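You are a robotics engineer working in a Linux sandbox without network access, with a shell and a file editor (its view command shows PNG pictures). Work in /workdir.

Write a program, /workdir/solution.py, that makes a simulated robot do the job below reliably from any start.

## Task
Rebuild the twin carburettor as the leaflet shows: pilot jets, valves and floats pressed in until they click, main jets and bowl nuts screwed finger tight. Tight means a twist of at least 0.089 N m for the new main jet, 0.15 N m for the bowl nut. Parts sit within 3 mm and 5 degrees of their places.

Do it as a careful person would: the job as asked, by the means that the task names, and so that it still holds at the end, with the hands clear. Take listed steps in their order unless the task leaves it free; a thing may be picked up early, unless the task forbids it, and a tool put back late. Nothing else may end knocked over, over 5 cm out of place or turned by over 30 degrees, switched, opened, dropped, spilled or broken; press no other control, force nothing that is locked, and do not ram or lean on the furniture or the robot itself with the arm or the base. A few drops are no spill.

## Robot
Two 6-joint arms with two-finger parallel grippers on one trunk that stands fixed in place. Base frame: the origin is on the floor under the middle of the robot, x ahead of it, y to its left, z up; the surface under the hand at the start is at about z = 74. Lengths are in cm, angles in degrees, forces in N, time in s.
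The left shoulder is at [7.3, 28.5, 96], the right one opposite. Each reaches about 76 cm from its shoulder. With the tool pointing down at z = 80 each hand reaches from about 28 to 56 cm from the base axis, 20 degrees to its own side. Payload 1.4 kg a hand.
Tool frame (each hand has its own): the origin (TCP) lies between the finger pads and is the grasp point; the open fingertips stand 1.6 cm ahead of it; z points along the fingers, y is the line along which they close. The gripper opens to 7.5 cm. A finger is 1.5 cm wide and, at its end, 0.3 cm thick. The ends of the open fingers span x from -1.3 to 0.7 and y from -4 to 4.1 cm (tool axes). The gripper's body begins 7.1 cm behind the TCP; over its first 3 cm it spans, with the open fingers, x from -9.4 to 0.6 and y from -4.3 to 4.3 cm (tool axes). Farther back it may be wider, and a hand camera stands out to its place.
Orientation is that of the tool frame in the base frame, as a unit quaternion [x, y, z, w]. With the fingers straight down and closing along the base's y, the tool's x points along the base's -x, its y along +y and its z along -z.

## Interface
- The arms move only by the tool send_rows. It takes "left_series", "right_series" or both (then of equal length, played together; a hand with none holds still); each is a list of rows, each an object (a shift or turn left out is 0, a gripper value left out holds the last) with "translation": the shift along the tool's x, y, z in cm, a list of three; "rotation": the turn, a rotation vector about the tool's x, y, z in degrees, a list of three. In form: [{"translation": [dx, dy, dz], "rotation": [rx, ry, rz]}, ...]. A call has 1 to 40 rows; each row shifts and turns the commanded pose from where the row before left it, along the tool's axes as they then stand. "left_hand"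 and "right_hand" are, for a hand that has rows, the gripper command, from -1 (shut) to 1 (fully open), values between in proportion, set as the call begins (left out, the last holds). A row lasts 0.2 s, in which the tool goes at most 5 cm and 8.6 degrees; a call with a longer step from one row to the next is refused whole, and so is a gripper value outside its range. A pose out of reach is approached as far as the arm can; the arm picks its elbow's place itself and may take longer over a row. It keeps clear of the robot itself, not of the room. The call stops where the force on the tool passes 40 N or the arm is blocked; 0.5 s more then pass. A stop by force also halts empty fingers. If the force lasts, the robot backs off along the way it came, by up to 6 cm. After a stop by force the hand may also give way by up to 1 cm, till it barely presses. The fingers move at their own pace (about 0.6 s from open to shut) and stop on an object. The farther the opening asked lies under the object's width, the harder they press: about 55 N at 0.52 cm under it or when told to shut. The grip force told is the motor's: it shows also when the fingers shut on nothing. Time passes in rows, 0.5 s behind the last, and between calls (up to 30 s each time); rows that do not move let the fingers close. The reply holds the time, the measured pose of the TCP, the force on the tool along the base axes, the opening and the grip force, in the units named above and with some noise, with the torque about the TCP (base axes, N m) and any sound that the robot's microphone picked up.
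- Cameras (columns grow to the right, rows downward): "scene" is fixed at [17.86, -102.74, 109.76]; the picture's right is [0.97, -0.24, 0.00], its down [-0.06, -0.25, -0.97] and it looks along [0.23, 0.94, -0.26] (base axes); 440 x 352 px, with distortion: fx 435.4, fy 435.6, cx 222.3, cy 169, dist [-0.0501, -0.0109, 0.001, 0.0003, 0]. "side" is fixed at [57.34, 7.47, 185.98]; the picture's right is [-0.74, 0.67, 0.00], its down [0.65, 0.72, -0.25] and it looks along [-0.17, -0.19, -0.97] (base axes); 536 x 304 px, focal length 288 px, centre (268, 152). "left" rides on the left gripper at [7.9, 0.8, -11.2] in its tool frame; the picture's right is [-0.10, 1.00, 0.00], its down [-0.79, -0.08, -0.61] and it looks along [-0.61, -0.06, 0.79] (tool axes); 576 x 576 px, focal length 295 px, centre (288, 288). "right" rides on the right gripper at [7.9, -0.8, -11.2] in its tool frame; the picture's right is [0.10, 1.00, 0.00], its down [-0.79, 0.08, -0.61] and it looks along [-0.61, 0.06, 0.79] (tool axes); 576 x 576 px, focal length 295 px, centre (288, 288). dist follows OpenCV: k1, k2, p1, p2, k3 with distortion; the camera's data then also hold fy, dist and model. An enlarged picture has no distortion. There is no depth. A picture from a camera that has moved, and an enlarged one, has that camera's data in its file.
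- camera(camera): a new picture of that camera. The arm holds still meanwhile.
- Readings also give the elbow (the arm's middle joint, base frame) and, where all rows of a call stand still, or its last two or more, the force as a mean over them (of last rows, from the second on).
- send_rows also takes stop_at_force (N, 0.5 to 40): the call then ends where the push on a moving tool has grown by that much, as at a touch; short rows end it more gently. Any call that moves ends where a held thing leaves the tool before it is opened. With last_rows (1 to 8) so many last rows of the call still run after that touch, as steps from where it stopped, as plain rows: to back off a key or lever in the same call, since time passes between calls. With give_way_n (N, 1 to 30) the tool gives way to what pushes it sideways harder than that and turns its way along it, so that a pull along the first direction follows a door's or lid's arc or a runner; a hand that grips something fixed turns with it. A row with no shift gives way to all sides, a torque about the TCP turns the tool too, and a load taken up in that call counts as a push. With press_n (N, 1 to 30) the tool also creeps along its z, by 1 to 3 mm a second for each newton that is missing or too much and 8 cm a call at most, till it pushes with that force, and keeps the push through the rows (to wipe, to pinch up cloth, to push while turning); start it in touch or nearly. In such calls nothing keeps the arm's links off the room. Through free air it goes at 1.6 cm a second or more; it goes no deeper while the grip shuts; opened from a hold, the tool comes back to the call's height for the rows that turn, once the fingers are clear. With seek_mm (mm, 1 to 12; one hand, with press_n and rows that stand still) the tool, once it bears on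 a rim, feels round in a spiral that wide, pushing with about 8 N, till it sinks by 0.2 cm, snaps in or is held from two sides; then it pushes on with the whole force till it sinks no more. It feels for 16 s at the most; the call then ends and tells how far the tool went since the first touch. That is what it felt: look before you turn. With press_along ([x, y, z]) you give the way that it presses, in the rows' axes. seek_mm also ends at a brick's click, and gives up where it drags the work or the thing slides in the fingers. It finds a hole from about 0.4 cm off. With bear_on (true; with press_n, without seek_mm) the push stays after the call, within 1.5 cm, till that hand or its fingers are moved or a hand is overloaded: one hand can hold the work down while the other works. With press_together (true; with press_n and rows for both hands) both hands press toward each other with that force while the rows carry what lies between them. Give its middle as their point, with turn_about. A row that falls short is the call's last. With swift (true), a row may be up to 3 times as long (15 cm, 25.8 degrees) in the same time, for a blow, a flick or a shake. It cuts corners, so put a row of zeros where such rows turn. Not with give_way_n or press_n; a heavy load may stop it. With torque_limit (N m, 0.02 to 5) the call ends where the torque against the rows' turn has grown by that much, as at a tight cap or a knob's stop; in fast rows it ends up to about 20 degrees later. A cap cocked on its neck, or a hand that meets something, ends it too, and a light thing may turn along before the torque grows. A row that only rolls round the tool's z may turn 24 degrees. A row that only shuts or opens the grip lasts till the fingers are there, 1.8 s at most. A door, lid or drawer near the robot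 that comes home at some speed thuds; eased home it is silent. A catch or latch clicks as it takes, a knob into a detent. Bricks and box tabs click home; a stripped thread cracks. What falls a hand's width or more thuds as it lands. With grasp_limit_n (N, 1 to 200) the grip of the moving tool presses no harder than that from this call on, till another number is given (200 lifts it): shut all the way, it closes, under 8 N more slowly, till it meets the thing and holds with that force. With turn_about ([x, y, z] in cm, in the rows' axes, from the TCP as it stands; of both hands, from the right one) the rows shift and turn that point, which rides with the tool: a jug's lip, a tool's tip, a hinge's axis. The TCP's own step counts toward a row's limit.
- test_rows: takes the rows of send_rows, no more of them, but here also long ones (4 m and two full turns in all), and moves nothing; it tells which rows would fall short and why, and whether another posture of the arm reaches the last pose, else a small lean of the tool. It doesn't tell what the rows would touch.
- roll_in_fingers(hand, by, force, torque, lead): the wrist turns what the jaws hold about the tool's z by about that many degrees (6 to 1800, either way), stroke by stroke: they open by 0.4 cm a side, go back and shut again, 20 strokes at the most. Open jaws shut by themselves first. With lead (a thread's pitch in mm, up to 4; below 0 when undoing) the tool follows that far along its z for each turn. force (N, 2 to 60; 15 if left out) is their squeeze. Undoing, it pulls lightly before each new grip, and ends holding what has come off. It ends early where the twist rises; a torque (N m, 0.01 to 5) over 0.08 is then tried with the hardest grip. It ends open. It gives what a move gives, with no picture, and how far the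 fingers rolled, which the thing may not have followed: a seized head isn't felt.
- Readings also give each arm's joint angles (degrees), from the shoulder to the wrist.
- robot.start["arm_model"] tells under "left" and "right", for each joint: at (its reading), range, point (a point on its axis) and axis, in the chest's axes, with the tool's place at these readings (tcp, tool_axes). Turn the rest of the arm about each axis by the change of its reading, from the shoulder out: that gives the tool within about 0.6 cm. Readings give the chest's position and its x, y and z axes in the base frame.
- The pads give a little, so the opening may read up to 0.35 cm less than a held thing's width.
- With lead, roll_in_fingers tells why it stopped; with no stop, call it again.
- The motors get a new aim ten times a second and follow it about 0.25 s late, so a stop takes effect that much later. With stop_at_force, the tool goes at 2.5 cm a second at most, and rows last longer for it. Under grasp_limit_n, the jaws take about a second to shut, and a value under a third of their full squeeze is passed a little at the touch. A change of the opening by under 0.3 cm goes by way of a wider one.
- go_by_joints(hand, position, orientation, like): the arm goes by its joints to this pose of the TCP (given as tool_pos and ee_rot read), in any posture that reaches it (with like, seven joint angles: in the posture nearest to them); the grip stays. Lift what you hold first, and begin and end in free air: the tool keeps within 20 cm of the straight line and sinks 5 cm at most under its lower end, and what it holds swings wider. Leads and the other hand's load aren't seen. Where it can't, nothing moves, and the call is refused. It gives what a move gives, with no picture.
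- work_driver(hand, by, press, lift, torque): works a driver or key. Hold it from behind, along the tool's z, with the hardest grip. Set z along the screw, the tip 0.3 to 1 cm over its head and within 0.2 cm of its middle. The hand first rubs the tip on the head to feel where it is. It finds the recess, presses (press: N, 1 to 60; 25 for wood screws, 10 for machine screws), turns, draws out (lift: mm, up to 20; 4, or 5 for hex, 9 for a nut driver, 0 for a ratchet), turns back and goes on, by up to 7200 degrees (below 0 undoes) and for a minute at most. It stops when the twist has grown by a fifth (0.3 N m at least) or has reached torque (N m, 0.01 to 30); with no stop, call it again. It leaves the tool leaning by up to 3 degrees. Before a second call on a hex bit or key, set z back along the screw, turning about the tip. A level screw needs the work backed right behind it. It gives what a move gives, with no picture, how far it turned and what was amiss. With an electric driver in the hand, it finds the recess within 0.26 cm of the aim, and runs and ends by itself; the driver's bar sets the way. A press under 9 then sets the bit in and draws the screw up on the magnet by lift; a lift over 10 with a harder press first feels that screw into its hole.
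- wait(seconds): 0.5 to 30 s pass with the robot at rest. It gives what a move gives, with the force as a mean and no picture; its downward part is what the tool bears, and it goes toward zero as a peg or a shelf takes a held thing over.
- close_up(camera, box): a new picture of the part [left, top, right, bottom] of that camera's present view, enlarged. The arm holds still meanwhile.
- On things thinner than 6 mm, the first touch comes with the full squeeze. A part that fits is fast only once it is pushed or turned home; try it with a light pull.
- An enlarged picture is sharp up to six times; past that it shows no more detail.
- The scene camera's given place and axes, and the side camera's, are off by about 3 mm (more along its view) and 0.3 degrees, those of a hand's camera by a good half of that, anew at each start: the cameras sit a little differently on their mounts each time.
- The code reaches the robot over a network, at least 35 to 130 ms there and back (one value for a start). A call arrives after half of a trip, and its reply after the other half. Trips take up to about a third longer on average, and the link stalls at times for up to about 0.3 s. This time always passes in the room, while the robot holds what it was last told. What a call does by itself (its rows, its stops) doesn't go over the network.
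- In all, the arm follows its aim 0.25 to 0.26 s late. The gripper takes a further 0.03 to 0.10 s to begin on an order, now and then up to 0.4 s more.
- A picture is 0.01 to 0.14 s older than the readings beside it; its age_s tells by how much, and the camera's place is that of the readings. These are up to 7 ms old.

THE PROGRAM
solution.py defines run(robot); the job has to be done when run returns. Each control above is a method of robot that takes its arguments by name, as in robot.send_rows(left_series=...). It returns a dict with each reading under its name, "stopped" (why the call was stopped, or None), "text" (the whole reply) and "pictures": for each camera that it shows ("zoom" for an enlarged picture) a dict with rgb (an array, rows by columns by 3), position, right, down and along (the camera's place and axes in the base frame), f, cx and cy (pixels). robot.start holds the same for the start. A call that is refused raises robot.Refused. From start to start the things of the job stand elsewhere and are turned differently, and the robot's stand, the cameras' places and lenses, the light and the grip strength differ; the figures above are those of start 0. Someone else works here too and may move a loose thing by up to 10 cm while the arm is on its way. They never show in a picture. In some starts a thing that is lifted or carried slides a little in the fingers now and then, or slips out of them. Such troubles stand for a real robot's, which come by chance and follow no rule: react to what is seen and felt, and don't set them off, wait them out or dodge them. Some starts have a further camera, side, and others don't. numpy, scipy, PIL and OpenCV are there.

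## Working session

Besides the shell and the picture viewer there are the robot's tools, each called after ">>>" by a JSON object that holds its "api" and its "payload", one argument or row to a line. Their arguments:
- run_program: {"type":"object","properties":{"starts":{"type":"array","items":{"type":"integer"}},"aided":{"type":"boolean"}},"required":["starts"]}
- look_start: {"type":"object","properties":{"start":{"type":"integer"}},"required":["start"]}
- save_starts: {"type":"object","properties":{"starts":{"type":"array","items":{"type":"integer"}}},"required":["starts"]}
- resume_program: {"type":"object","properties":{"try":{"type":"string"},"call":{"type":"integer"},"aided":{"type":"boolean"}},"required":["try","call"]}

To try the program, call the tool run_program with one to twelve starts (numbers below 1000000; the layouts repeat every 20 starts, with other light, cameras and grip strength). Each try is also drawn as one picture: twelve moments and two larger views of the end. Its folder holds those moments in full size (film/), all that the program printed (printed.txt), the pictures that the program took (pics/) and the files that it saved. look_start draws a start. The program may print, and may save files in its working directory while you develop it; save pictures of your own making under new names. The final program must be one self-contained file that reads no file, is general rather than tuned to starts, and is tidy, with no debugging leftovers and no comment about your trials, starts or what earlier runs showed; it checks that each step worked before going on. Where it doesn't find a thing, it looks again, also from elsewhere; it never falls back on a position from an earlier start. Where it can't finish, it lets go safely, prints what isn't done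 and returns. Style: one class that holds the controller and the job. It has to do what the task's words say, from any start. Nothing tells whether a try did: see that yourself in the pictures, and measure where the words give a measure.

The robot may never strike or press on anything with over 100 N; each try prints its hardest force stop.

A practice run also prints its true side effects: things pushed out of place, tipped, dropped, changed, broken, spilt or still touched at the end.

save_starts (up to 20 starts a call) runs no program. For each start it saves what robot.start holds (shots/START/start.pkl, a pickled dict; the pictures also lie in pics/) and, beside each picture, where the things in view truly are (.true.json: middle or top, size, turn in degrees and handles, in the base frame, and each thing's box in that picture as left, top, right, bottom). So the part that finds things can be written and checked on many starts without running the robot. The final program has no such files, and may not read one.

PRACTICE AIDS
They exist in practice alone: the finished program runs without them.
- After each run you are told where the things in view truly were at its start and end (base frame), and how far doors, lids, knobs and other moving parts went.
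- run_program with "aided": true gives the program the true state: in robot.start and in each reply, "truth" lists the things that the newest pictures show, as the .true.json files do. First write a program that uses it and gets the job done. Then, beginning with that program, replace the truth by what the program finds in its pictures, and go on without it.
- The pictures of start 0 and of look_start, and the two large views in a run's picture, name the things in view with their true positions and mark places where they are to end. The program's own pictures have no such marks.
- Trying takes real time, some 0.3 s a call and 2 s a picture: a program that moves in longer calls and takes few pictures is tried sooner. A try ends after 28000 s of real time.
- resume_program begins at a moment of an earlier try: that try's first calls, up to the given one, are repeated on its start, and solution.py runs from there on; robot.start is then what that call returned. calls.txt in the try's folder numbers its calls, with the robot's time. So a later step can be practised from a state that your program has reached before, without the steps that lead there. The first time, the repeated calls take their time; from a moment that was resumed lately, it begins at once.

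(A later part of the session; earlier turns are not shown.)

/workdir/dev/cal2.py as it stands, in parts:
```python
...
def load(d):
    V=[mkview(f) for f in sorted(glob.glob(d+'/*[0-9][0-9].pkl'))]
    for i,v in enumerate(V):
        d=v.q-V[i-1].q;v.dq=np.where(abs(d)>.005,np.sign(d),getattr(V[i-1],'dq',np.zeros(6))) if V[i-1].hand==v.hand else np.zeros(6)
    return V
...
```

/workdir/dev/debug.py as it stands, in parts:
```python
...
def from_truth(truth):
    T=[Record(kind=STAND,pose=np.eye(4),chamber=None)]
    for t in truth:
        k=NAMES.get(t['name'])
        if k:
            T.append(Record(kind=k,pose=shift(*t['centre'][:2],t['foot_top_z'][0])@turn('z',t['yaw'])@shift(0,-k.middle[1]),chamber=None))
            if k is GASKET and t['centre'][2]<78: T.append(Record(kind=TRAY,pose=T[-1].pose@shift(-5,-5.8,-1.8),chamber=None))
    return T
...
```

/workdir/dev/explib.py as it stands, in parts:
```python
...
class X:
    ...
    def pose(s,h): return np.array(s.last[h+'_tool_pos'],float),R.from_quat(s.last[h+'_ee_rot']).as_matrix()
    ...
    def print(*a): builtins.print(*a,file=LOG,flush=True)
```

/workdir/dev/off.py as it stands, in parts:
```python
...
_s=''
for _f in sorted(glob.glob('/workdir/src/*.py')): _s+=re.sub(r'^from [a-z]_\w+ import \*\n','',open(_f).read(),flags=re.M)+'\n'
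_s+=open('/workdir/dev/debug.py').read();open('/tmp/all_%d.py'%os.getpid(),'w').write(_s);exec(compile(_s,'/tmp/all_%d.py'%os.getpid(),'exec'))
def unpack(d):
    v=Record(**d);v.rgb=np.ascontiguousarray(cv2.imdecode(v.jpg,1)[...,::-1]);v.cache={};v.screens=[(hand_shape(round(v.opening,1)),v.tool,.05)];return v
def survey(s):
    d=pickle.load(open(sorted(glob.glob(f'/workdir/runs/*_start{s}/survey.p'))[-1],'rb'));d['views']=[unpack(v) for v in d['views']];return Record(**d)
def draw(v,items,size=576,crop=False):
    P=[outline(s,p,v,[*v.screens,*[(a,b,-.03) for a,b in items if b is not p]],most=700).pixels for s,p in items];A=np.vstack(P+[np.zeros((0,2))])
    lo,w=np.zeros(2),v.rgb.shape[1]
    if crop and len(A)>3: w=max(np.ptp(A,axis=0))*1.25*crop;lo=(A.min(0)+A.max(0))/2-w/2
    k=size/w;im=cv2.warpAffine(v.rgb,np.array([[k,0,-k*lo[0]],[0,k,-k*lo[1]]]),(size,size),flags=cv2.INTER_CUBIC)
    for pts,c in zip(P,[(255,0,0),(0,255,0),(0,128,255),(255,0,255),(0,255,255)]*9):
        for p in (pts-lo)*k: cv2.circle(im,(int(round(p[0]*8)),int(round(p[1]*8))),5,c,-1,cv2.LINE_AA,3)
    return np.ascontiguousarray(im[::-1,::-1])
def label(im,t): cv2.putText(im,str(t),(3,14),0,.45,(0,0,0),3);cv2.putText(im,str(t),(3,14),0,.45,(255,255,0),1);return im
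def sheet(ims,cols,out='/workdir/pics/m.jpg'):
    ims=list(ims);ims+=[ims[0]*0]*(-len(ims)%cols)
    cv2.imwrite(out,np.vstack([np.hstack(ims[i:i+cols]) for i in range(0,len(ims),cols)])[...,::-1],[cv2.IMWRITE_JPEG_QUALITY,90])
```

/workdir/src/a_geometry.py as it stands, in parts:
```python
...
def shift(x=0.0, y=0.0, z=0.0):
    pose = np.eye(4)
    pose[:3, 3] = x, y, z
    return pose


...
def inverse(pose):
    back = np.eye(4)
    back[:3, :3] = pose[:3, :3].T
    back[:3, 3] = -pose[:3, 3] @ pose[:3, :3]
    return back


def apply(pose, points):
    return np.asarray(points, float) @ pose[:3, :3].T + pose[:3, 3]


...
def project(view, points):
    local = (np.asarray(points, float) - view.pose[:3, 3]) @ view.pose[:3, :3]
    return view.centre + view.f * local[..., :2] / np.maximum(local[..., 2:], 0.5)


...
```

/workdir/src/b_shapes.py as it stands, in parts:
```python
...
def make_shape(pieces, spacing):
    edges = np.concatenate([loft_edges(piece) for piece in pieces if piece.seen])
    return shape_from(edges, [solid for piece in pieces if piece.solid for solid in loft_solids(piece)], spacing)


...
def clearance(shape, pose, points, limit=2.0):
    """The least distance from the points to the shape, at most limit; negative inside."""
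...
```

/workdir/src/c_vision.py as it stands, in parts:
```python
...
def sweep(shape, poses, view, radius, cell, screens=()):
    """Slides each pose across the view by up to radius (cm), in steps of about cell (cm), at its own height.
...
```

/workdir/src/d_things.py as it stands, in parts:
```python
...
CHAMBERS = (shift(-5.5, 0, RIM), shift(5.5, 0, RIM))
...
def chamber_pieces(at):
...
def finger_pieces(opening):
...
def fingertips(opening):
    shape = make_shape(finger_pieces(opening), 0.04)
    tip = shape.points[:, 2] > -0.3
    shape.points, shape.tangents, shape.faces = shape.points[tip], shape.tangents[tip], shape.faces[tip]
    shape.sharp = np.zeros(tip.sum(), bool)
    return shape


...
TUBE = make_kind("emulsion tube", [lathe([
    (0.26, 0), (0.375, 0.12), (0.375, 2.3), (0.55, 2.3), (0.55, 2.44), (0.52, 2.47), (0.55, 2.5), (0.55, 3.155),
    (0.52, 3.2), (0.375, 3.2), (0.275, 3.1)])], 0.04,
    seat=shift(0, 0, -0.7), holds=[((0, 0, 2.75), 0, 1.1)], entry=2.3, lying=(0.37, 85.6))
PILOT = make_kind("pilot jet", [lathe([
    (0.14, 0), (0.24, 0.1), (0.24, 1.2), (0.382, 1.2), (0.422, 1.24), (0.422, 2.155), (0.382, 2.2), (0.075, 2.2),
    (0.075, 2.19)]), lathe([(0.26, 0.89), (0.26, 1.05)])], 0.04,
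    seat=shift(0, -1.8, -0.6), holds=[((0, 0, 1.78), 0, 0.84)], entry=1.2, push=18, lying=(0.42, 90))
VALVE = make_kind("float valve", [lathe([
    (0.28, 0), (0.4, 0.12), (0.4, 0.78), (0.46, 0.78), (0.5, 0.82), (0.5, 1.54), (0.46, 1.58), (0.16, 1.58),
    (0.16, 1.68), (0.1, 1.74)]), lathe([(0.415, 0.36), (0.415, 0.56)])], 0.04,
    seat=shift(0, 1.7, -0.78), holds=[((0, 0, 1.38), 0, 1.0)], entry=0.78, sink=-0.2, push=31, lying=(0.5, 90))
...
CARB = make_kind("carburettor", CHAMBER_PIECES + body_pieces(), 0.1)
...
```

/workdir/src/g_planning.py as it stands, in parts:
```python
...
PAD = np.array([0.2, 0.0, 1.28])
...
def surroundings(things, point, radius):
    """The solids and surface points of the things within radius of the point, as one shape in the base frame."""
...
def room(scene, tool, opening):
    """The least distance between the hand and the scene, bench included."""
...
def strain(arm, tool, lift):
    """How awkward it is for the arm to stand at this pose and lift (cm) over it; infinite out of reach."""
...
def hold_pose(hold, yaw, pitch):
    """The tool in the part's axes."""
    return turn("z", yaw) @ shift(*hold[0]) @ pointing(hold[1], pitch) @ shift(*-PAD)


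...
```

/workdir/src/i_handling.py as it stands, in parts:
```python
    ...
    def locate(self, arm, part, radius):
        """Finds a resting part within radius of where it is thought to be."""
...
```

```bash
cd /workdir && sed -n '1,/= main/p' runs/018_start0/log.txt | grep -v "^  \|Trace" | cut -c1-150; ls runs/018_start0/v runs/018_start5/film; tail -5 runs/018_start5/calls.txt | cut -c1-200; cat dev/mont.py; rm -f pics/m.jpg; python dev/mont.py pics/m.jpg 4 400 0 $(ls runs/018_start0/v/*.jpg | head -2) $(ls runs/018_start5/v/*.jpg | tail -2)
```

```text
52 t99 SAVED survey
52 t99 ===== emulsion tube 1 [np.float64(4.6), np.float64(4.6)]
52 t99 right room 1.5 0.13 q [ 45.  50. -11.  51.  -0.   5.] [  22.   40.  -18.   67.    0. -104.] cpu 0.55
54 t108 locate [ 0.92 -0.14  0.02] [ 0.14 -0.02 -0.  ] share 0.69 len 21.6
60 t113 locate [-0.06  0.1  -0.01] [-0.03 -0.01 -0.  ] share 0.71 len 21.7
66 t119 shut 0.99 30.4 [ 0.17  0.    0.19  0.13 -0.24 -0.21]
69 t125 held [ 0.11 -0.13 -0.18] [-0.69 -0.04 -0.  ] share 0.68 len 14.9
70 t125 carb [ 0.18  0.03 -0.  ] [ 0.01 -0.11 -0.1 ] share 0.74 len 164.4
73 t127 carb [-0.05  0.12 -0.  ] [0.02 0.01 0.17] share 0.67 len 119.7
77 t131 hover [0.05 0.04] h 2.58 tilt 0.1 F [ 0.2 -1.6 -1. ] T [-0.01, 0.0, 0.07] op 0.99
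78 t132 down [ 0.04 -0.08] h 2.37 tilt 0.2 F [-0.2  0.3  1.3] T [0.01, 0.0, 0.01] op 0.99
79 t134 bear [ 0.04 -0.07] h 2.32 tilt 0.3 F [1.  0.3 4.2] T [-0.01, 0.0, 0.04] op 0.99
81 t136 held [-0.02  0.01 -0.03] [0.25 0.13 0.  ] share 0.72 len 15.0
84 t138 carb [ 0.01 -0.09  0.03] [-0.04  0.07 -0.09] share 0.71 len 118.7
86 t140 hover [ 0.   -0.01] h 2.74 tilt 0.3 F [-0.1  0.2  0.7] T [0.0, 0.01, -0.04] op 0.99
87 t141 down [-0.15 -0.12] h 2.28 tilt 0.3 F [ 0.6 -0.4  0.3] T [0.0, -0.04, 0.01] op 0.99
88 t143 bear [-0.14 -0.08] h 2.25 tilt 0.3 F [-0.6 -0.3  2.8] T [-0.05, -0.01, 0.0] op 0.99
90 t145 held [-0.  0. -0.] [0.04 0.04 0.  ] share 0.71 len 15.0
91 t145 carb [ 0.03 -0.03 -0.03] [-0.02  0.03 -0.05] share 0.69 len 118.7
95 t149 hover [-0.12 -0.06] h 2.52 tilt 0.1 F [0.8 0.7 0.4] T [-0.01, 0.01, -0.04] op 0.99
96 t150 down [-0.08  0.08] h 2.17 tilt 0.1 F [0.2 0.4 0.4] T [-0.01, -0.02, -0.04] op 0.99
97 t152 bear [0.03 0.18] h 1.80 tilt 0.8 F [ 1.3  0.4 -0.1] T [0.01, -0.01, -0.03] op 0.99
97 t152 SAVED tube1
98 t154 low [-0.12  0.12] h 0.26 tilt 0.4 F [-0.9 -0.3  0.3] T [-0.02, 0.03, -0.02] op 0.99
99 t156 low [-0.01  0.15] h 0.01 tilt 0.5 F [0.4 0.3 4. ] T [0.0, 0.01, 0.03] op 0.99
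101 t157 held [-0.    0.01 -0.  ] [-0.12 -0.25 -0.  ] share 0.75 len 10.6
101 t157 seen [-0.01  0.16] h 0.07 tilt 0.7 F [ 0.7  0.1 -0.5] T [0.02, 0.0, 0.0] op 0.99
104 t160 carb [-0.02  0.02 -0.  ] [-0.04 -0.05 -0.02] share 0.72 len 160.8
105 t160 locate [0.14 0.13 0.  ] [-0.16  0.22 -0.  ] share 0.75 len 17.3
105 t160 SEATED [   0.      0.05    0.07   -0.43   -0.44 -149.73]
105 t160 truth [([49.1, -17.9, 85.7], [84.1, 87.3], 126.0, 0), ([42.3, -45.9, 76.4], [74.8, 78.0], -88.0, 0)]
105 t160 ===== float valve 1 [np.float64(6.6), np.float64(6.6)]
105 t160 right room 1.0 0.02 q [49. 45.  1. 40. -9. 64.] [ 16.  50. -32.  63.   3. -19.] cpu 0.9
107 t167 locate [ 1.22  1.17 -0.  ] [-0.01 -0.   -0.  ] share 0.05 len 16.4
<run_path>.Setback: the float valve is not where it was

107 t167 ===== main jet 1 [np.float64(9.9), np.float64(6.4)]
runs/018_start0/v:
0054_locate.jpg
0054_locate.p
0060_locate.jpg
0060_locate.p
0069_held.jpg
0069_held.p
0070_carb.jpg
0070_carb.p
0073_carb.jpg
0073_carb.p
0081_held.jpg
0081_held.p
0084_carb.jpg
0084_carb.p
0090_held.jpg
0090_held.p
0091_carb.jpg
0091_carb.p
0101_held.jpg
0101_held.p
0104_carb.jpg
0104_carb.p
0105_locate.jpg
0105_locate.p
0107_locate.jpg
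0107_locate.p
0109_locate.jpg
0109_locate.p
0113_locate.jpg
0113_locate.p
0122_held.jpg
0122_held.p
0123_carb.jpg
0123_carb.p
0125_carb.jpg
0125_carb.p
0141_carb.jpg
0141_carb.p
0142_locate.jpg
0142_locate.p
0144_carb.jpg
0144_carb.p
0161_carb.jpg
0161_carb.p
0162_locate.jpg
0162_locate.p
0164_carb.jpg
0164_carb.p
0183_carb.jpg
0183_carb.p
0184_locate.jpg
0184_locate.p
0186_carb.jpg
0186_carb.p
0203_carb.jpg
0203_carb.p
0204_locate.jpg
0204_locate.p
0206_carb.jpg
0206_carb.p
0225_carb.jpg
0225_carb.p
0226_locate.jpg
0226_locate.p
0228_carb.jpg
0228_carb.p
0247_carb.jpg
0247_carb.p
0248_locate.jpg
0248_locate.p
0250_carb.jpg
0250_carb.p
0267_carb.jpg
0267_carb.p
0268_locate.jpg
0268_locate.p
0270_carb.jpg
0270_carb.p
0289_carb.jpg
0289_carb.p
0290_locate.jpg
0290_locate.p
0292_carb.jpg
0292_carb.p
0309_carb.jpg
0309_carb.p
0310_locate.jpg
0310_locate.p
0312_carb.jpg
0312_carb.p
0331_carb.jpg
0331_carb.p
0332_locate.jpg
0332_locate.p
0334_carb.jpg
0334_carb.p
0353_carb.jpg
0353_carb.p
0354_locate.jpg
0354_locate.p
0356_carb.jpg
0356_carb.p
0374_carb.jpg
0374_carb.p
0375_locate.jpg
0375_locate.p
0377_carb.jpg
0377_carb.p
0395_carb.jpg
0395_carb.p

runs/018_start5/film:
00_0s.png
01_25s.png
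02_43s.png
03_68s.png
04_87s.png
05_106s.png
06_119s.png
07_141s.png
08_158s.png
09_185s.png
10_206s.png
11_236s.png
173 232.1 s close_up
174 233.4 s send_rows
175 235.5 s send_rows
176 235.5 s close_up
177 235.6 s close_up
import sys
from PIL import Image, ImageDraw
def mont(out,files,cols,size,rot=0):
    ims=[Image.open(f).convert('RGB').rotate(rot) for f in files]
    w=size;h=int(size*ims[0].height/ims[0].width)
    rows=(len(ims)+cols-1)//cols
    M=Image.new('RGB',(cols*w,rows*h))
    for i,im in enumerate(ims):
        im=im.resize((w,h),Image.LANCZOS); ImageDraw.Draw(im).text((3,3),files[i].split('/')[-1][:-4],fill=(255,255,0))
        M.paste(im,(i%cols*w,i//cols*h))
    M.save(out,quality=90)
if __name__=='__main__':
    mont(sys.argv[1],sys.argv[5:],int(sys.argv[2]),int(sys.argv[3]),int(sys.argv[4]))
```

View /workdir/pics/m.jpg

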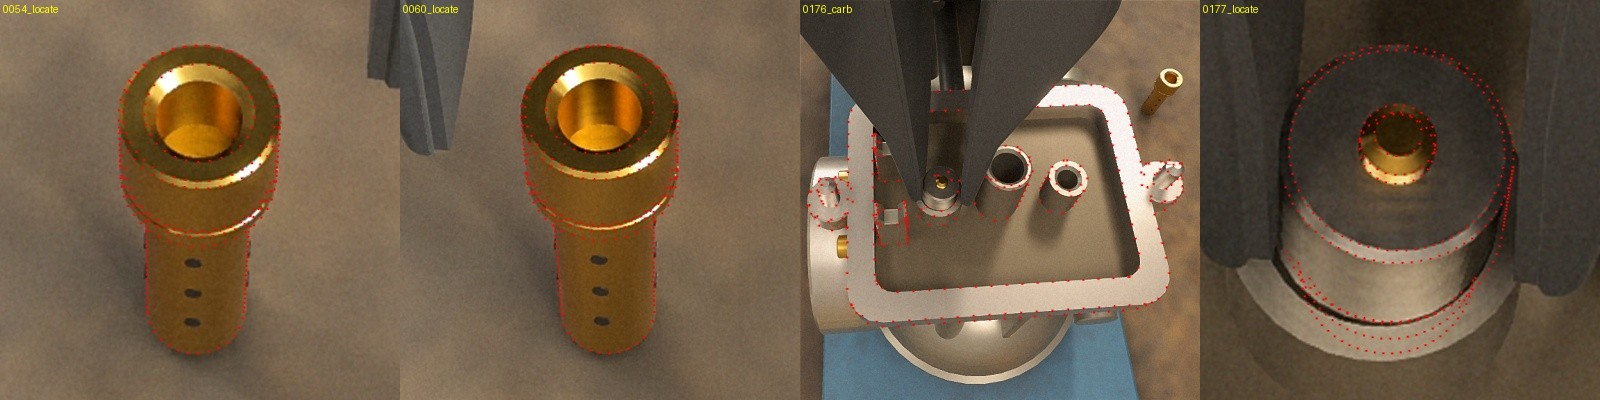

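```bash
cd /workdir && rm -f pics/m.jpg && cat > /tmp/a.py <<'E'
exec(open('/workdir/dev/off.py').read())
for f in sorted(glob.glob('runs/018_start5/v/017*.p')): print(f,np.degrees(pickle.load(open(f,'rb'))[0]['joints']))
st=pickle.load(open('shots/5/start.pkl','rb'));print([j['range'] for j in st['arm_model']['right']['joints']] if 'joints' in st['arm_model']['right'] else st['arm_model']['right'])
ims=[]
for n in('0054_locate','0107_locate'):
    v=unpack(pickle.load(open(f'runs/018_start0/v/{n}.p','rb'))[0]);ims.append(label(cv2.resize(v.rgb[::-1,::-1],(400,400)),n))
for f in sorted(glob.glob('runs/018_start0/film/*'))[3:6]: ims.append(label(cv2.resize(cv2.imread(f)[...,::-1],(400,400)),f[-10:]))
for f in sorted(glob.glob('runs/018_start18/v/*.jpg'))[-11:]: ims.append(label(cv2.imread(f)[...,::-1].copy(),f[-15:]))
sheet(ims[:15],5)
E
python /tmp/a.py
```

```text
runs/018_start5/v/0173_held.p [ 21.88  50.03 -27.88  67.88  12.75 112.13]
runs/018_start5/v/0176_carb.p [ 22.39  51.91 -32.28  72.63  11.3  112.43]
runs/018_start5/v/0177_locate.p [ 22.39  51.91 -32.28  72.64  11.3  112.43]
{'at': [10.66, 5.98, 0.0, 95.33, 79.07, 89.78, 10.68], 'range': [[-148.0, 173.0], [-88.0, 118.0], [0.0, 0.0], [2.0, 175.0], [-88.0, 88.0], [2.0, 178.0], [-118.0, 118.0]], 'point': [[6.0, -30.0, -4.09], [7.97, -29.63, 0.0], [7.97, -29.63, 0.0], [10.67, -29.12, 26.26], [35.43, -24.46, 27.34], [39.27, -23.74, 19.91], [35.36, -24.46, 16.41]], 'axis': [[0.0, 0.0, 1.0], [-0.1849, 0.9828, 0.0], [0.0, 0.0, 0.0], [-0.1849, 0.9828, 0.0], [-0.1849, 0.9828, 0.0], [-0.9827, -0.1849, 0.0066], [-0.0073, 0.0026, -1.0]], 'slides': [False, False, False, False, False, False, False], 'tcp': [30.87, -24.43, 3.34], 'tool_axes': [[-1.0, 0.0004, 0.0073], [0.0004, 1.0, 0.0026], [-0.0073, 0.0026, -1.0]]}
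```

View /workdir/pics/m.jpg

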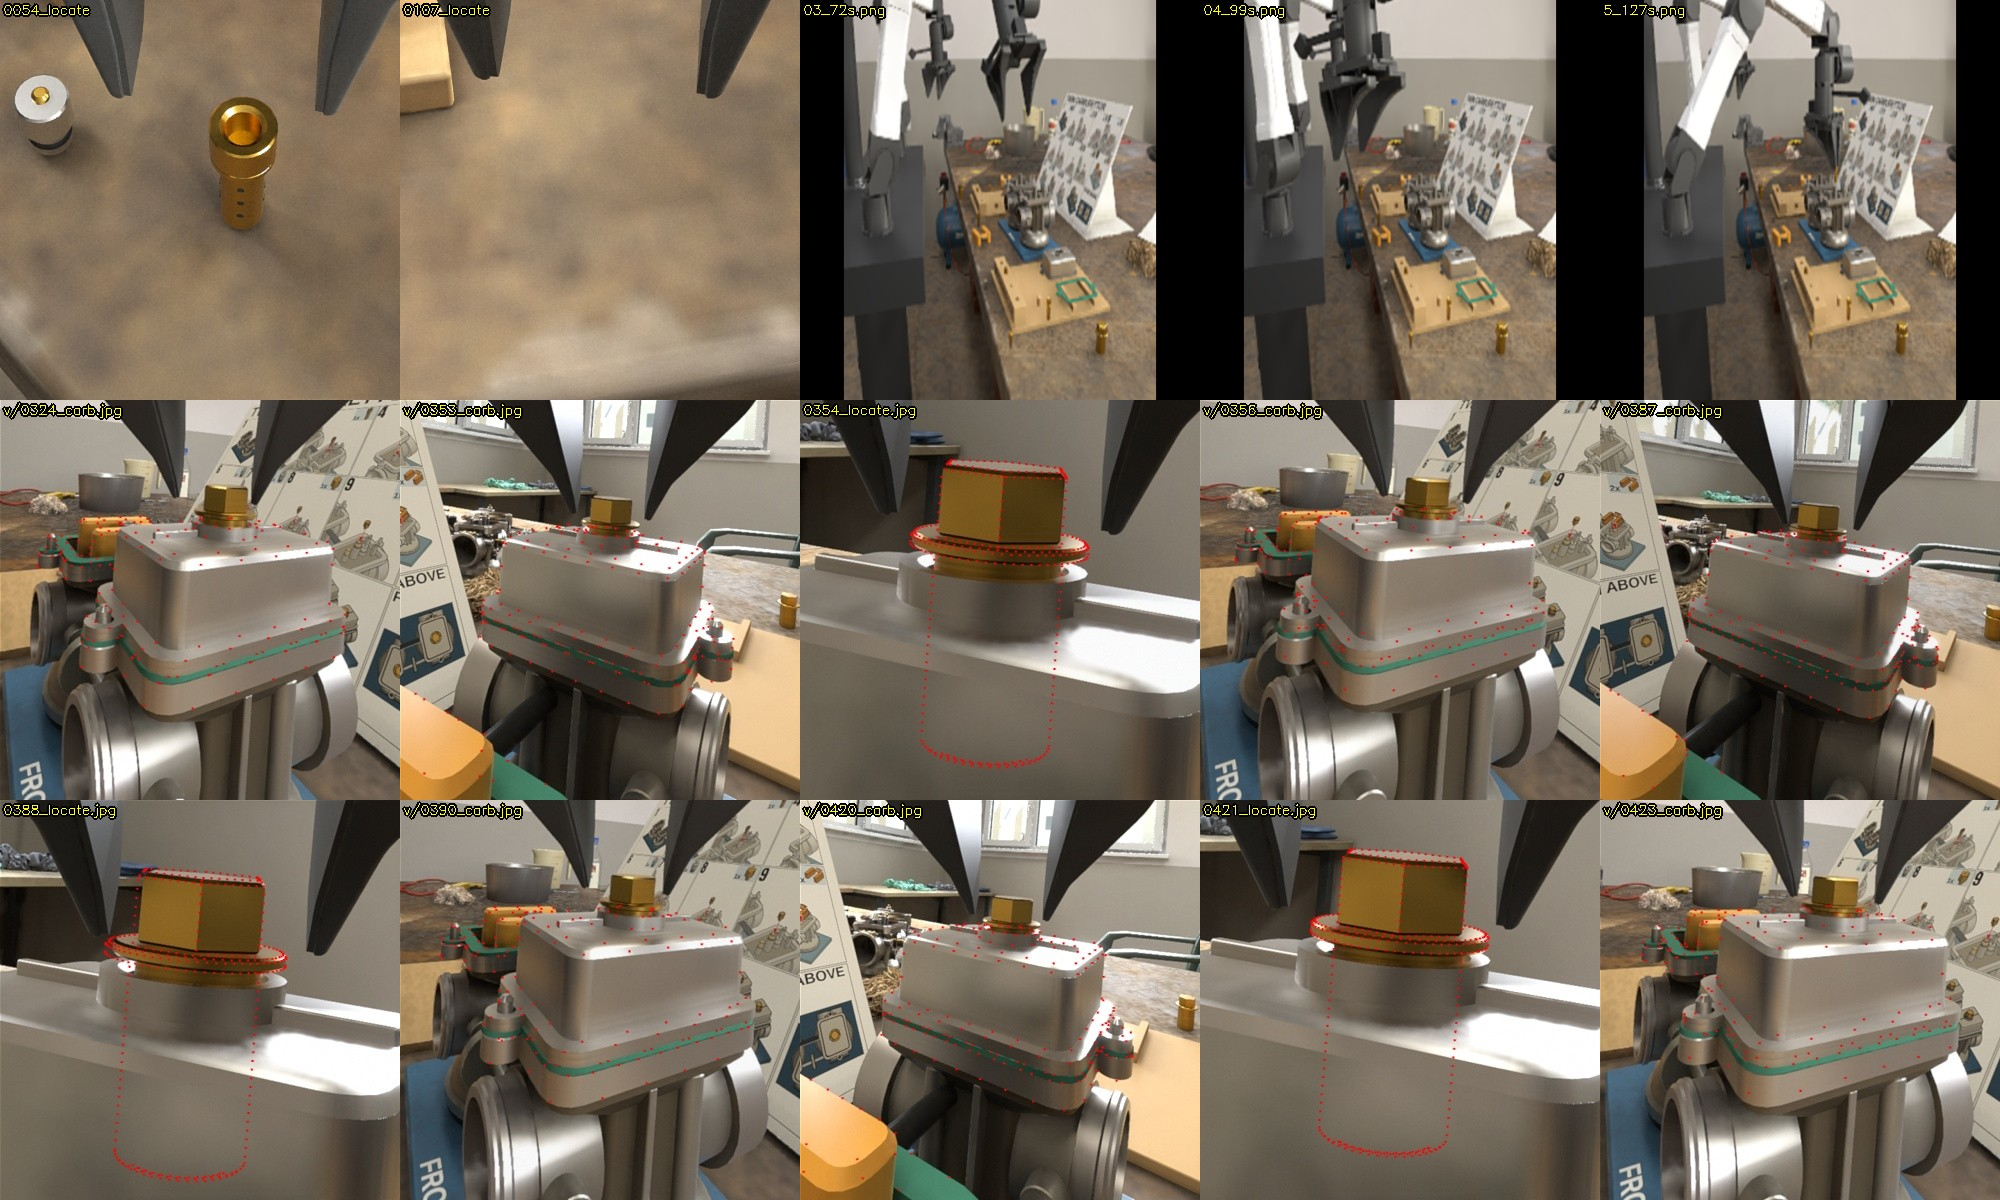

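```bash
cd /workdir && rm -f pics/m.jpg && cat > /tmp/a.py <<'E'
exec(open('/workdir/dev/off.py').read())
ims=[]
for f in sorted(glob.glob('runs/018_start5/v/017*.p'))+['runs/018_start7/v/0083_carb.p','runs/018_start18/v/0084_carb.p']+sorted(glob.glob('runs/018_start5/v/01[45]*locate.p')):
    v=unpack(pickle.load(open(f,'rb'))[0]);print(f,v.opening,v.tool[:3,3])
    v.screens=[];ims.append(label(draw(v,[(fingertips(v.opening),v.tool)],400,True),f[-20:]))
sheet(ims[:8],4)
E
python /tmp/a.py; grep -v " locate " runs/018_start18/log.txt | sed -n '/= gasket 0/,/= bowl nut/p' | cut -c1-130
```

```text
runs/018_start5/v/0173_held.p 0.86 [49.61 -4.27 86.51]
runs/018_start5/v/0176_carb.p 1.05 [49.47 -4.42 86.66]
runs/018_start5/v/0177_locate.p 1.05 [49.47 -4.42 86.66]
runs/018_start7/v/0083_carb.p 1.24 [42.06 -0.28 89.24]
runs/018_start18/v/0084_carb.p 1.1 [42.98 -5.26 87.01]
runs/018_start5/v/0144_locate.p 6.4 [ 49.11 -14.91  91.26]
runs/018_start5/v/0146_locate.p 2.46 [37.32 -2.81 79.13]
runs/018_start5/v/0151_locate.p 2.46 [37.72 -2.76 77.09]
124 t206 ===== gasket 0 [np.float64(11.8), np.float64(10.4)]
124 t206 right room 0.83 -0.0 q [-15.  44.   4.  43.   0. -15.] [ 32.  50. -30.  70.  -0.  29.] cpu 0.07
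139 t227 shut 6.51 12.8 [ 0.    0.06  0.01  0.1   0.05 -0.06]
142 t233 held [0.01 0.01 0.03] [-0.02 -0.08  0.07] share 0.68 len 69.4
143 t233 carb [ 0.05 -0.   -0.07] [0.03 0.11 0.08] share 0.63 len 208.0
146 t235 carb [-0.01  0.04 -0.  ] [0.06 0.13 0.18] share 0.64 len 180.9
150 t239 hover [ 0.02 -0.03] h 1.32 tilt 0.0 F [1.3 0.6 0.8] T [0.05, -0.03, 0.02] op 6.51
151 t240 down [-0.12 -0.07] h 0.99 tilt 0.2 F [-0.8 -0.4  0. ] T [0.02, -0.03, -0.02] op 6.51
152 t242 bear [ 0.08 -0.02] h 0.56 tilt 0.3 F [-0.6 -0.6 -0.3] T [0.04, 0.02, 0.0] op 6.51
152 t242 SAVED sket0
153 t243 low [0.05 0.03] h 0.21 tilt 0.2 F [2.4 0.  1.7] T [0.07, 0.01, -0.02] op 6.51
155 t244 held [-0.01  0.    0.01] [0.03 0.05 0.04] share 0.77 len 66.0
155 t244 seen [0.03 0.04] h 0.21 tilt 0.2 F [0.8 1.1 0.5] T [0.0, 0.02, -0.01] op 6.51
158 t247 carb [-0.07  0.05 -0.01] [-0.04 -0.04  0.09] share 0.60 len 213.1
159 t247 SEATED [ 0.01  0.06 -0.02  0.05 -0.17 -0.33]
159 t247 truth [([43.3, 8.5, 75.9], [75.8, 76.0], -91.0, 0), ([42.4, -5.4, 84.9], [84.8, 85.0], -88.0, 0)]
159 t247 ===== gasket 1 [np.float64(11.9)]
159 t247 right room 0.73 -0.01 q [ 49.  62. -33.  48. -15.  48.] [22. 21. 17. 33. -6. 18.] cpu 0.02
173 t262 shut 6.53 15.5 [-0.   -0.03 -0.01 -0.12  0.18  0.  ]
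176 t268 held [0.17 0.02 0.43] [-0.66 -0.16  0.07] share 0.49 len 69.4
177 t268 carb [ 0.05 -0.02 -0.02] [0.06 0.05 0.02] share 0.60 len 202.2
180 t271 carb [-0.03  0.02 -0.  ] [ 0.14 -0.02 -0.04] share 0.66 len 152.2
182 t273 hover [0.01 0.02] h 1.26 tilt 0.1 F [-1.2  0.3 -0.3] T [0.01, 0.0, -0.02] op 6.53
183 t274 down [0.04 0.02] h 1.09 tilt 0.2 F [-0.3 -0.5 -0.4] T [-0.01, -0.03, 0.0] op 6.53
184 t276 bear [0.05 0.06] h 0.68 tilt 0.1 F [-1.2 -0.2  3.4] T [-0.08, 0.0, 0.01] op 6.53
184 t276 SAVED sket1
185 t277 low [ 0.08 -0.02] h 0.69 tilt 0.5 F [-1.2  0.8  4.9] T [-0.18, 0.0, -0.1] op 6.53
187 t278 held [-0.12 -0.    0.01] [0.72 0.12 0.16] share 0.72 len 69.0
187 t278 seen [-0.05 -0.03] h 0.72 tilt 1.5 F [-1.4 -0.3  3. ] T [-0.14, 0.0, -0.09] op 6.53
190 t282 carb [ 0.02 -0.02  0.02] [ 0.11 -0.1   0.01] share 0.54 len 183.7
191 t282 SEATED [ 0.01 -0.08  0.69  1.34  0.37  0.15]
191 t282 truth [([42.8, -16.3, 84.9], [84.8, 85.0], -88.0, 0), ([42.4, -5.4, 84.9], [84.8, 85.0], -88.0, 0)]
191 t282 ===== bowl 1 [np.float64(9.0), np.float64(2.4)]
191 t282 right room 1.48 0.76 q [-1. 40.  8. 42.  0. -1.] [ 19.  38. -13.  65.  -0.  16.] cpu 0.03
199 t292 shut 5.57 27.0 [ 0.    0.03 -0.01  0.02  0.21 -0.21]
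202 t296 held [-0.02 -0.04  0.08] [-0.68  0.01 -0.05] share 0.48 len 109.1
203 t296 carb [ 0.02 -0.09 -0.07] [ 0.05  0.02 -0.34] share 0.62 len 295.2
206 t300 carb [-0.06  0.13  0.03] [ 0.04  0.05 -0.08] share 0.57 len 253.2
207 t301 hover [-0.02  0.02] h 1.27 tilt 0.1 F [-3.1 -0.9 -1.7] T [0.05, 0.0, 0.04] op 5.57
208 t302 down [0.12 0.06] h 1.07 tilt 0.3 F [ 0.4  0.4 -0.4] T [-0.05, 0.02, -0.01] op 5.57
209 t304 bear [-0.06 -0.07] h 0.14 tilt 0.2 F [-1.1 -0.6 -1.2] T [0.03, 0.02, -0.04] op 5.57
209 t304 SAVED bowl1
210 t305 low [ 0.   -0.05] h 0.12 tilt 0.2 F [-1.9 -0.6 -0.8] T [0.03, 0.01, 0.02] op 5.57
211 t307 low [ 0.02 -0.01] h 0.09 tilt 0.3 F [ 1.8 -0.1  4. ] T [0.05, 0.16, 0.02] op 5.57
213 t308 held [-0.04 -0.    0.02] [ 0.03 -0.23 -0.29] share 0.46 len 92.9
213 t308 seen [-0.01 -0.08] h 0.16 tilt 0.4 F [-0.3  0.2 -1.3] T [0.0, 0.02, 0.0] op 5.57
216 t311 carb [ 0.08  0.03 -0.05] [-0.03 -0.01  0.26] share 0.58 len 247.2
217 t311 SEATED [ 0.06 -0.07  0.02  0.32  0.35 -0.1 ]
217 t311 truth [([46.8, 20.2, 76.5], [74.8, 78.3], -58.0, 0), ([42.8, -16.3, 86.7], [85.0, 88.5], -88.0, 0)]
217 t311 ===== bowl nut 1 [np.float64(17.1)]
```

View /workdir/pics/m.jpg

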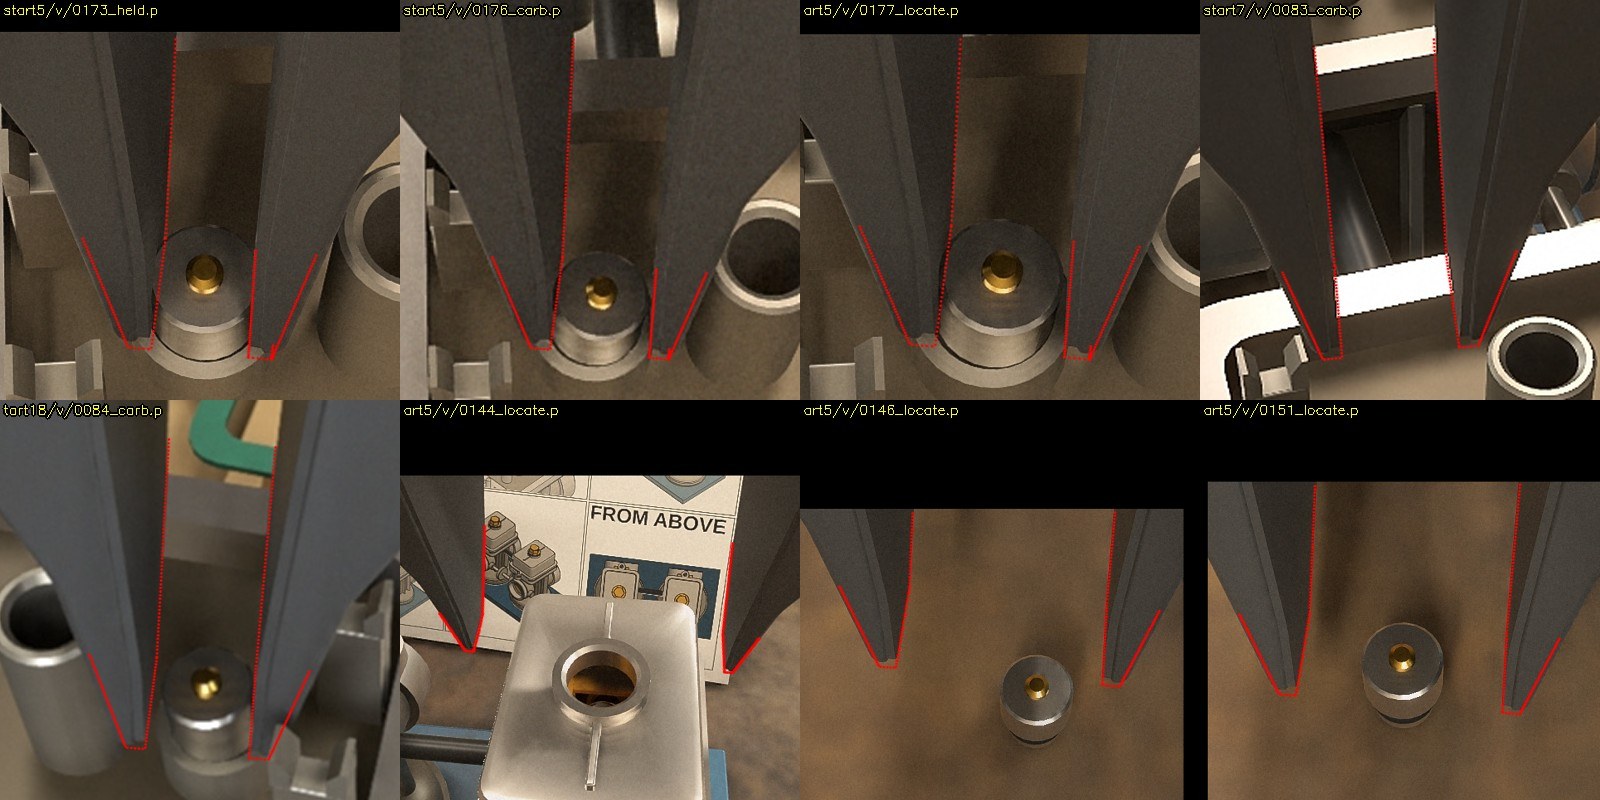

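```bash
cd /workdir && rm -f pics/m.jpg && cat > /tmp/a.py <<'E'
exec(open('/workdir/dev/off.py').read())
ims=[]
dense=make_shape(chamber_pieces(np.eye(4)),.02)
for f in ['runs/018_start5/v/0176_carb.p','runs/018_start18/v/0084_carb.p','runs/018_start7/v/0083_carb.p','runs/018_start7/v/0116_carb.p']:
    d,_,C=pickle.load(open(f,'rb'));v=unpack(d);T=inverse(C@CHAMBERS[1 if '116' in f else 0])@v.tool
    print(f,v.opening,'pad',apply(T,PAD),'y axis',T[:3,1],'z',T[:3,2])
    for fp in finger_pieces(v.opening):
        sh=make_shape([fp],.05);P=dense.points[(dense.points[:,2]>.3)&dense.sharp]
        g=np.array([clearance(sh,T,p[None]) for p in P]);print('   gap %.2f'%g.min(),P[g.argmin()],apply(inverse(T),P[g.argmin()]))
    pc=project(v,apply(C@CHAMBERS[1 if '116' in f else 0],[0,2.2,.8]));w=200
    k=500/w;M=np.array([[k,0,-k*(pc[0]-w/2)],[0,k,-k*(pc[1]-w/2)]]);ims.append(np.ascontiguousarray(cv2.warpAffine(v.rgb,M,(500,500),flags=cv2.INTER_CUBIC)[::-1,::-1]))
sheet(ims,4)
E
python /tmp/a.py
```

```text
runs/018_start5/v/0176_carb.p 1.05 pad [-0.04  1.62  0.51] y axis [ 0.16  0.98 -0.06] z [-0.17 -0.03 -0.99]
   gap 0.10 [0.12 0.62 1.55] [ 0.03 -1.01  0.26]
   gap 0.13 [0.75 2.62 1.5 ] [-0.24  1.06  0.14]
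runs/018_start18/v/0084_carb.p 1.1 pad [0.26 1.65 0.71] y axis [ 0.17 -0.98  0.1 ] z [ 0.04 -0.09 -0.99]
   gap 0.13 [-0.77  2.62  1.5 ] [-0.62 -1.06  0.36]
   gap 0.13 [-0.12  0.62  1.55] [-0.33  1.02  0.52]
runs/018_start7/v/0083_carb.p 1.24 pad [-0.11  1.76  3.12] y axis [ 0.17  0.98 -0.01] z [ 0.16 -0.04 -0.99]
   gap 1.17 [-0.57  0.12  1.6 ] [ 0.63 -1.68  2.77]
   gap 1.23 [-0.75  2.63  1.5 ] [1.24 0.76 2.73]
runs/018_start7/v/0116_carb.p 1.26 pad [-0.47  2.1   3.35] y axis [ 0.18 -0.98  0.  ] z [-0.01 -0.   -1.  ]
   gap 1.53 [-0.75  3.38  1.5 ] [ 0.18 -1.31  3.13]
   gap 1.43 [0.4  0.42 1.6 ] [0.78 1.8  3.03]
```

View /workdir/pics/m.jpg

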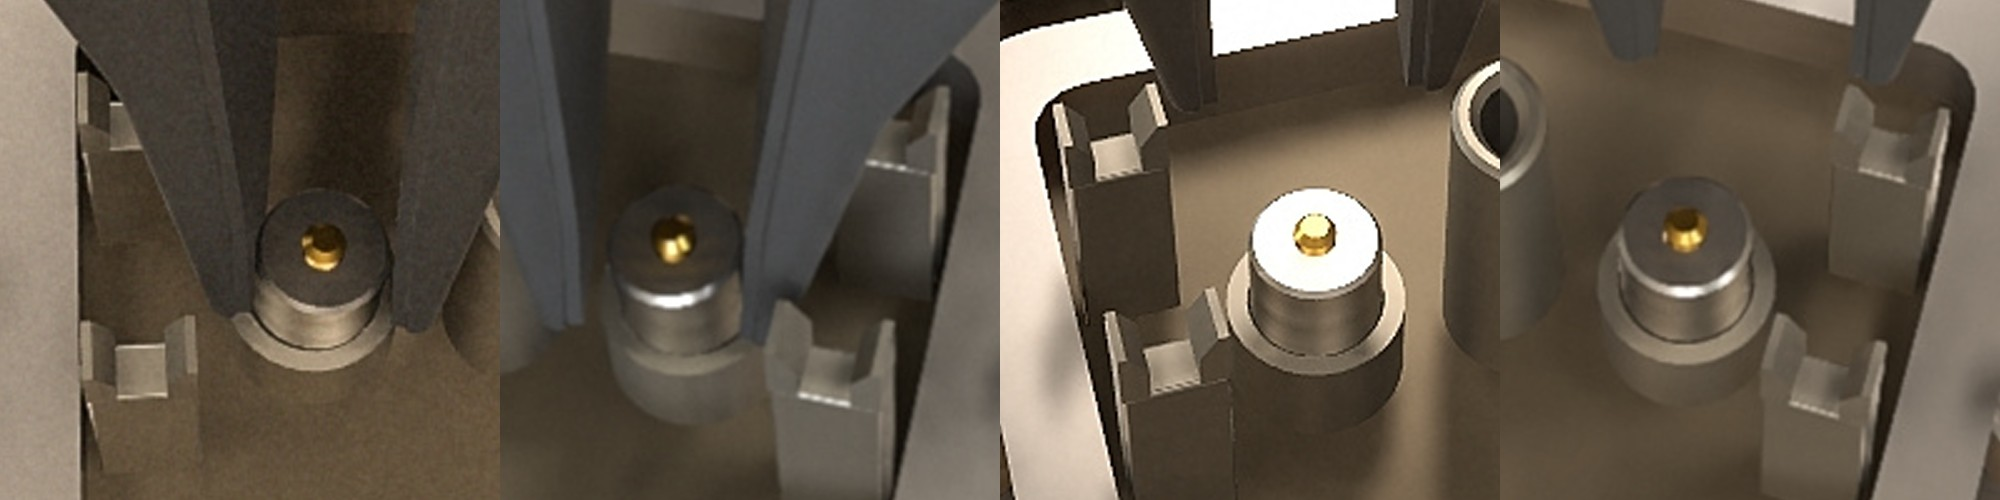

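```bash
cd /workdir
cat > /tmp/a.py <<'E'
exec(open('/workdir/dev/off.py').read().replace("_s+=open('/workdir/dev/debug","_s=_s.replace('0.02, 0.51','0.02, 0.68').replace('0.2, 0.94','0.2, 1.08').replace('-0.01, 0.19','-0.01, 0.25');_s+=open('/workdir/dev/debug"))
C=shift(0,0,74);T=[Record(kind=CARB,pose=C)]+[Record(kind=k,pose=C@CHAMBERS[0]@k.seat) for k in(TUBE,PILOT)]
S=C@CHAMBERS[0]@VALVE.seat;sc=surroundings(T,S[:3,3],22)
Y=list(range(-90,91,10))
print('    ',' '.join('%4d'%y for y in Y))
for z in(1.38,1.55):
  for p in range(-20,60,10):
    print('%4d'%p,' '.join('%4d'%(100*room(sc,S@hold_pose(((0,0,z),0,1),y,p),1.0)) for y in Y))
  print()
for s in (3,6,14,17,19,0):
    d=pickle.load(open(sorted(glob.glob(f'/workdir/runs/*_start{s}/survey.p'))[-1],'rb'))
    tr=d['truth'];T=from_truth(tr.values() if isinstance(tr,dict) else tr);C=[t for t in T if t.kind is CARB][0]
    arms=[Record(**a) if isinstance(a,dict) else a for a in d['arms'].values()]
    for c in(0,1):
        S=C.pose@CHAMBERS[c]@VALVE.seat
        f=lambda y:min([p for p in range(-20,75,5) for a in arms for yy in(y,180-y) if strain(a,S@hold_pose(VALVE.holds[0],yy,p),2)<9]+[99])
        print('%2d %d'%(s,c),' '.join('%4d'%f(y) for y in Y))
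E
python /tmp/a.py
```

```text
      -90  -80  -70  -60  -50  -40  -30  -20  -10    0   10   20   30   40   50   60   70   80   90
 -20  -13  -42  -55  -56  -43  -36  -33  -18   -8  -14  -26  -21  -23  -25    0   -2  -25  -23  -24
 -10  -13  -42  -52  -54  -43  -33  -29  -18   -9  -10  -25  -14  -21  -25    0   -3  -25  -20  -24
   0  -10  -26  -35  -39  -42  -26  -20  -15   -9   -6  -22  -14   -9   -1    7   -2  -22   -8  -23
  10   -3  -31  -31  -26  -29  -24   -9   -9   -7   -6  -16  -18  -25  -22   -7    5   -1   -7  -19
  20    3  -16  -28  -30  -30  -26  -19   -9   -4  -10   -9  -18  -31  -34  -32  -26  -13   -1   -7
  30  -14  -15   -1  -10  -20  -21  -13   -6  -17  -12   -6  -17  -33  -35  -34  -34  -32  -17    5
  40  -23  -15  -11   -1    6   -3   -4   -9  -26  -18   -3  -15  -31  -36  -39  -34  -34  -23   -3
  50  -24  -15  -15   -1    6  -12   -2  -13  -26  -19    0  -10  -27  -36  -55  -38  -39  -31  -11

 -20  -13  -42  -55  -56  -43  -33  -26  -13   -3  -10  -25  -17  -23  -25    0   -3  -25  -25  -24
 -10  -13  -35  -43  -45  -43  -26  -19  -10   -3   -6  -23  -14   -8  -19    0   -2  -22  -10  -22
   0   -6  -25  -25  -30  -34  -24   -9   -3   -3   -2  -16  -10   -6    4   16   -2  -15   -7  -19
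  10   -3  -27  -26  -26  -27  -27  -19   -9   -3   -1  -12  -11  -19  -17   -4   11    3   -7  -15
  20    6  -11  -23  -27  -27  -27  -15   -5    0   -4   -3  -12  -22  -30  -27  -20   -7    2    0
  30   -6  -11    2   -6  -16  -18  -10    0   -8   -8   -3  -12  -27  -33  -29  -31  -33  -14    5
  40  -23  -12    0    7    8   -1   -1  -10  -25   -9    0  -10  -26  -36  -34  -32  -35  -24    1
  50  -23  -12  -24   -1    7   -1  -10  -10  -26  -16    2   -9  -22  -36  -45  -38  -35  -24   -9

 3 0   99   99   99   99   99   99   99   99   55  -20   35   30   30   25   25   25   25   25   30
 3 1   99   99   99   99  -20  -20   99   99  -20  -20  -20   15   15   15   15   15   15   15   15
 6 0   99   99   99  -20   99   99   99   99   99   50   40   35   30   30   30   30   30   30   30
 6 1   99   99   99   99  -20  -20   99   99  -20  -20   30   25   20   20   20   20   20   20   20
14 0   15   15   15   15   15   15  -20  -20  -20  -20  -20   25  -20  -20  -20   99  -20  -20   99
14 1    0    0   -5  -10  -20  -20  -20  -20  -20  -20   -5  -10  -15  -20  -20  -20  -20   99   99
17 0   99   99   99   99   99  -20   99   65   55   50   45   45   35   30   30   25   25   25   25
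17 1   99  -20   99   99   99   99   60   40   30   30   25  -20   25   25   25   25   25   30   30
19 0  -20  -20  -20  -20  -20  -20  -20   -5   -5   -5  -20  -20  -20  -20  -20  -20  -20  -20  -20
19 1   15   15   15  -20  -20  -20   20   20   20   20  -20  -20  -20   25   25   45   99  -20  -20
 0 0   99  -20   99   99  -20  -20  -20   50  -20  -20  -20   10   10   10   10   10   10   10   10
 0 1   99   99   99   99   99  -20  -20  -20  -20  -20  -20  -10    0    0    5    5    5    5    5
```

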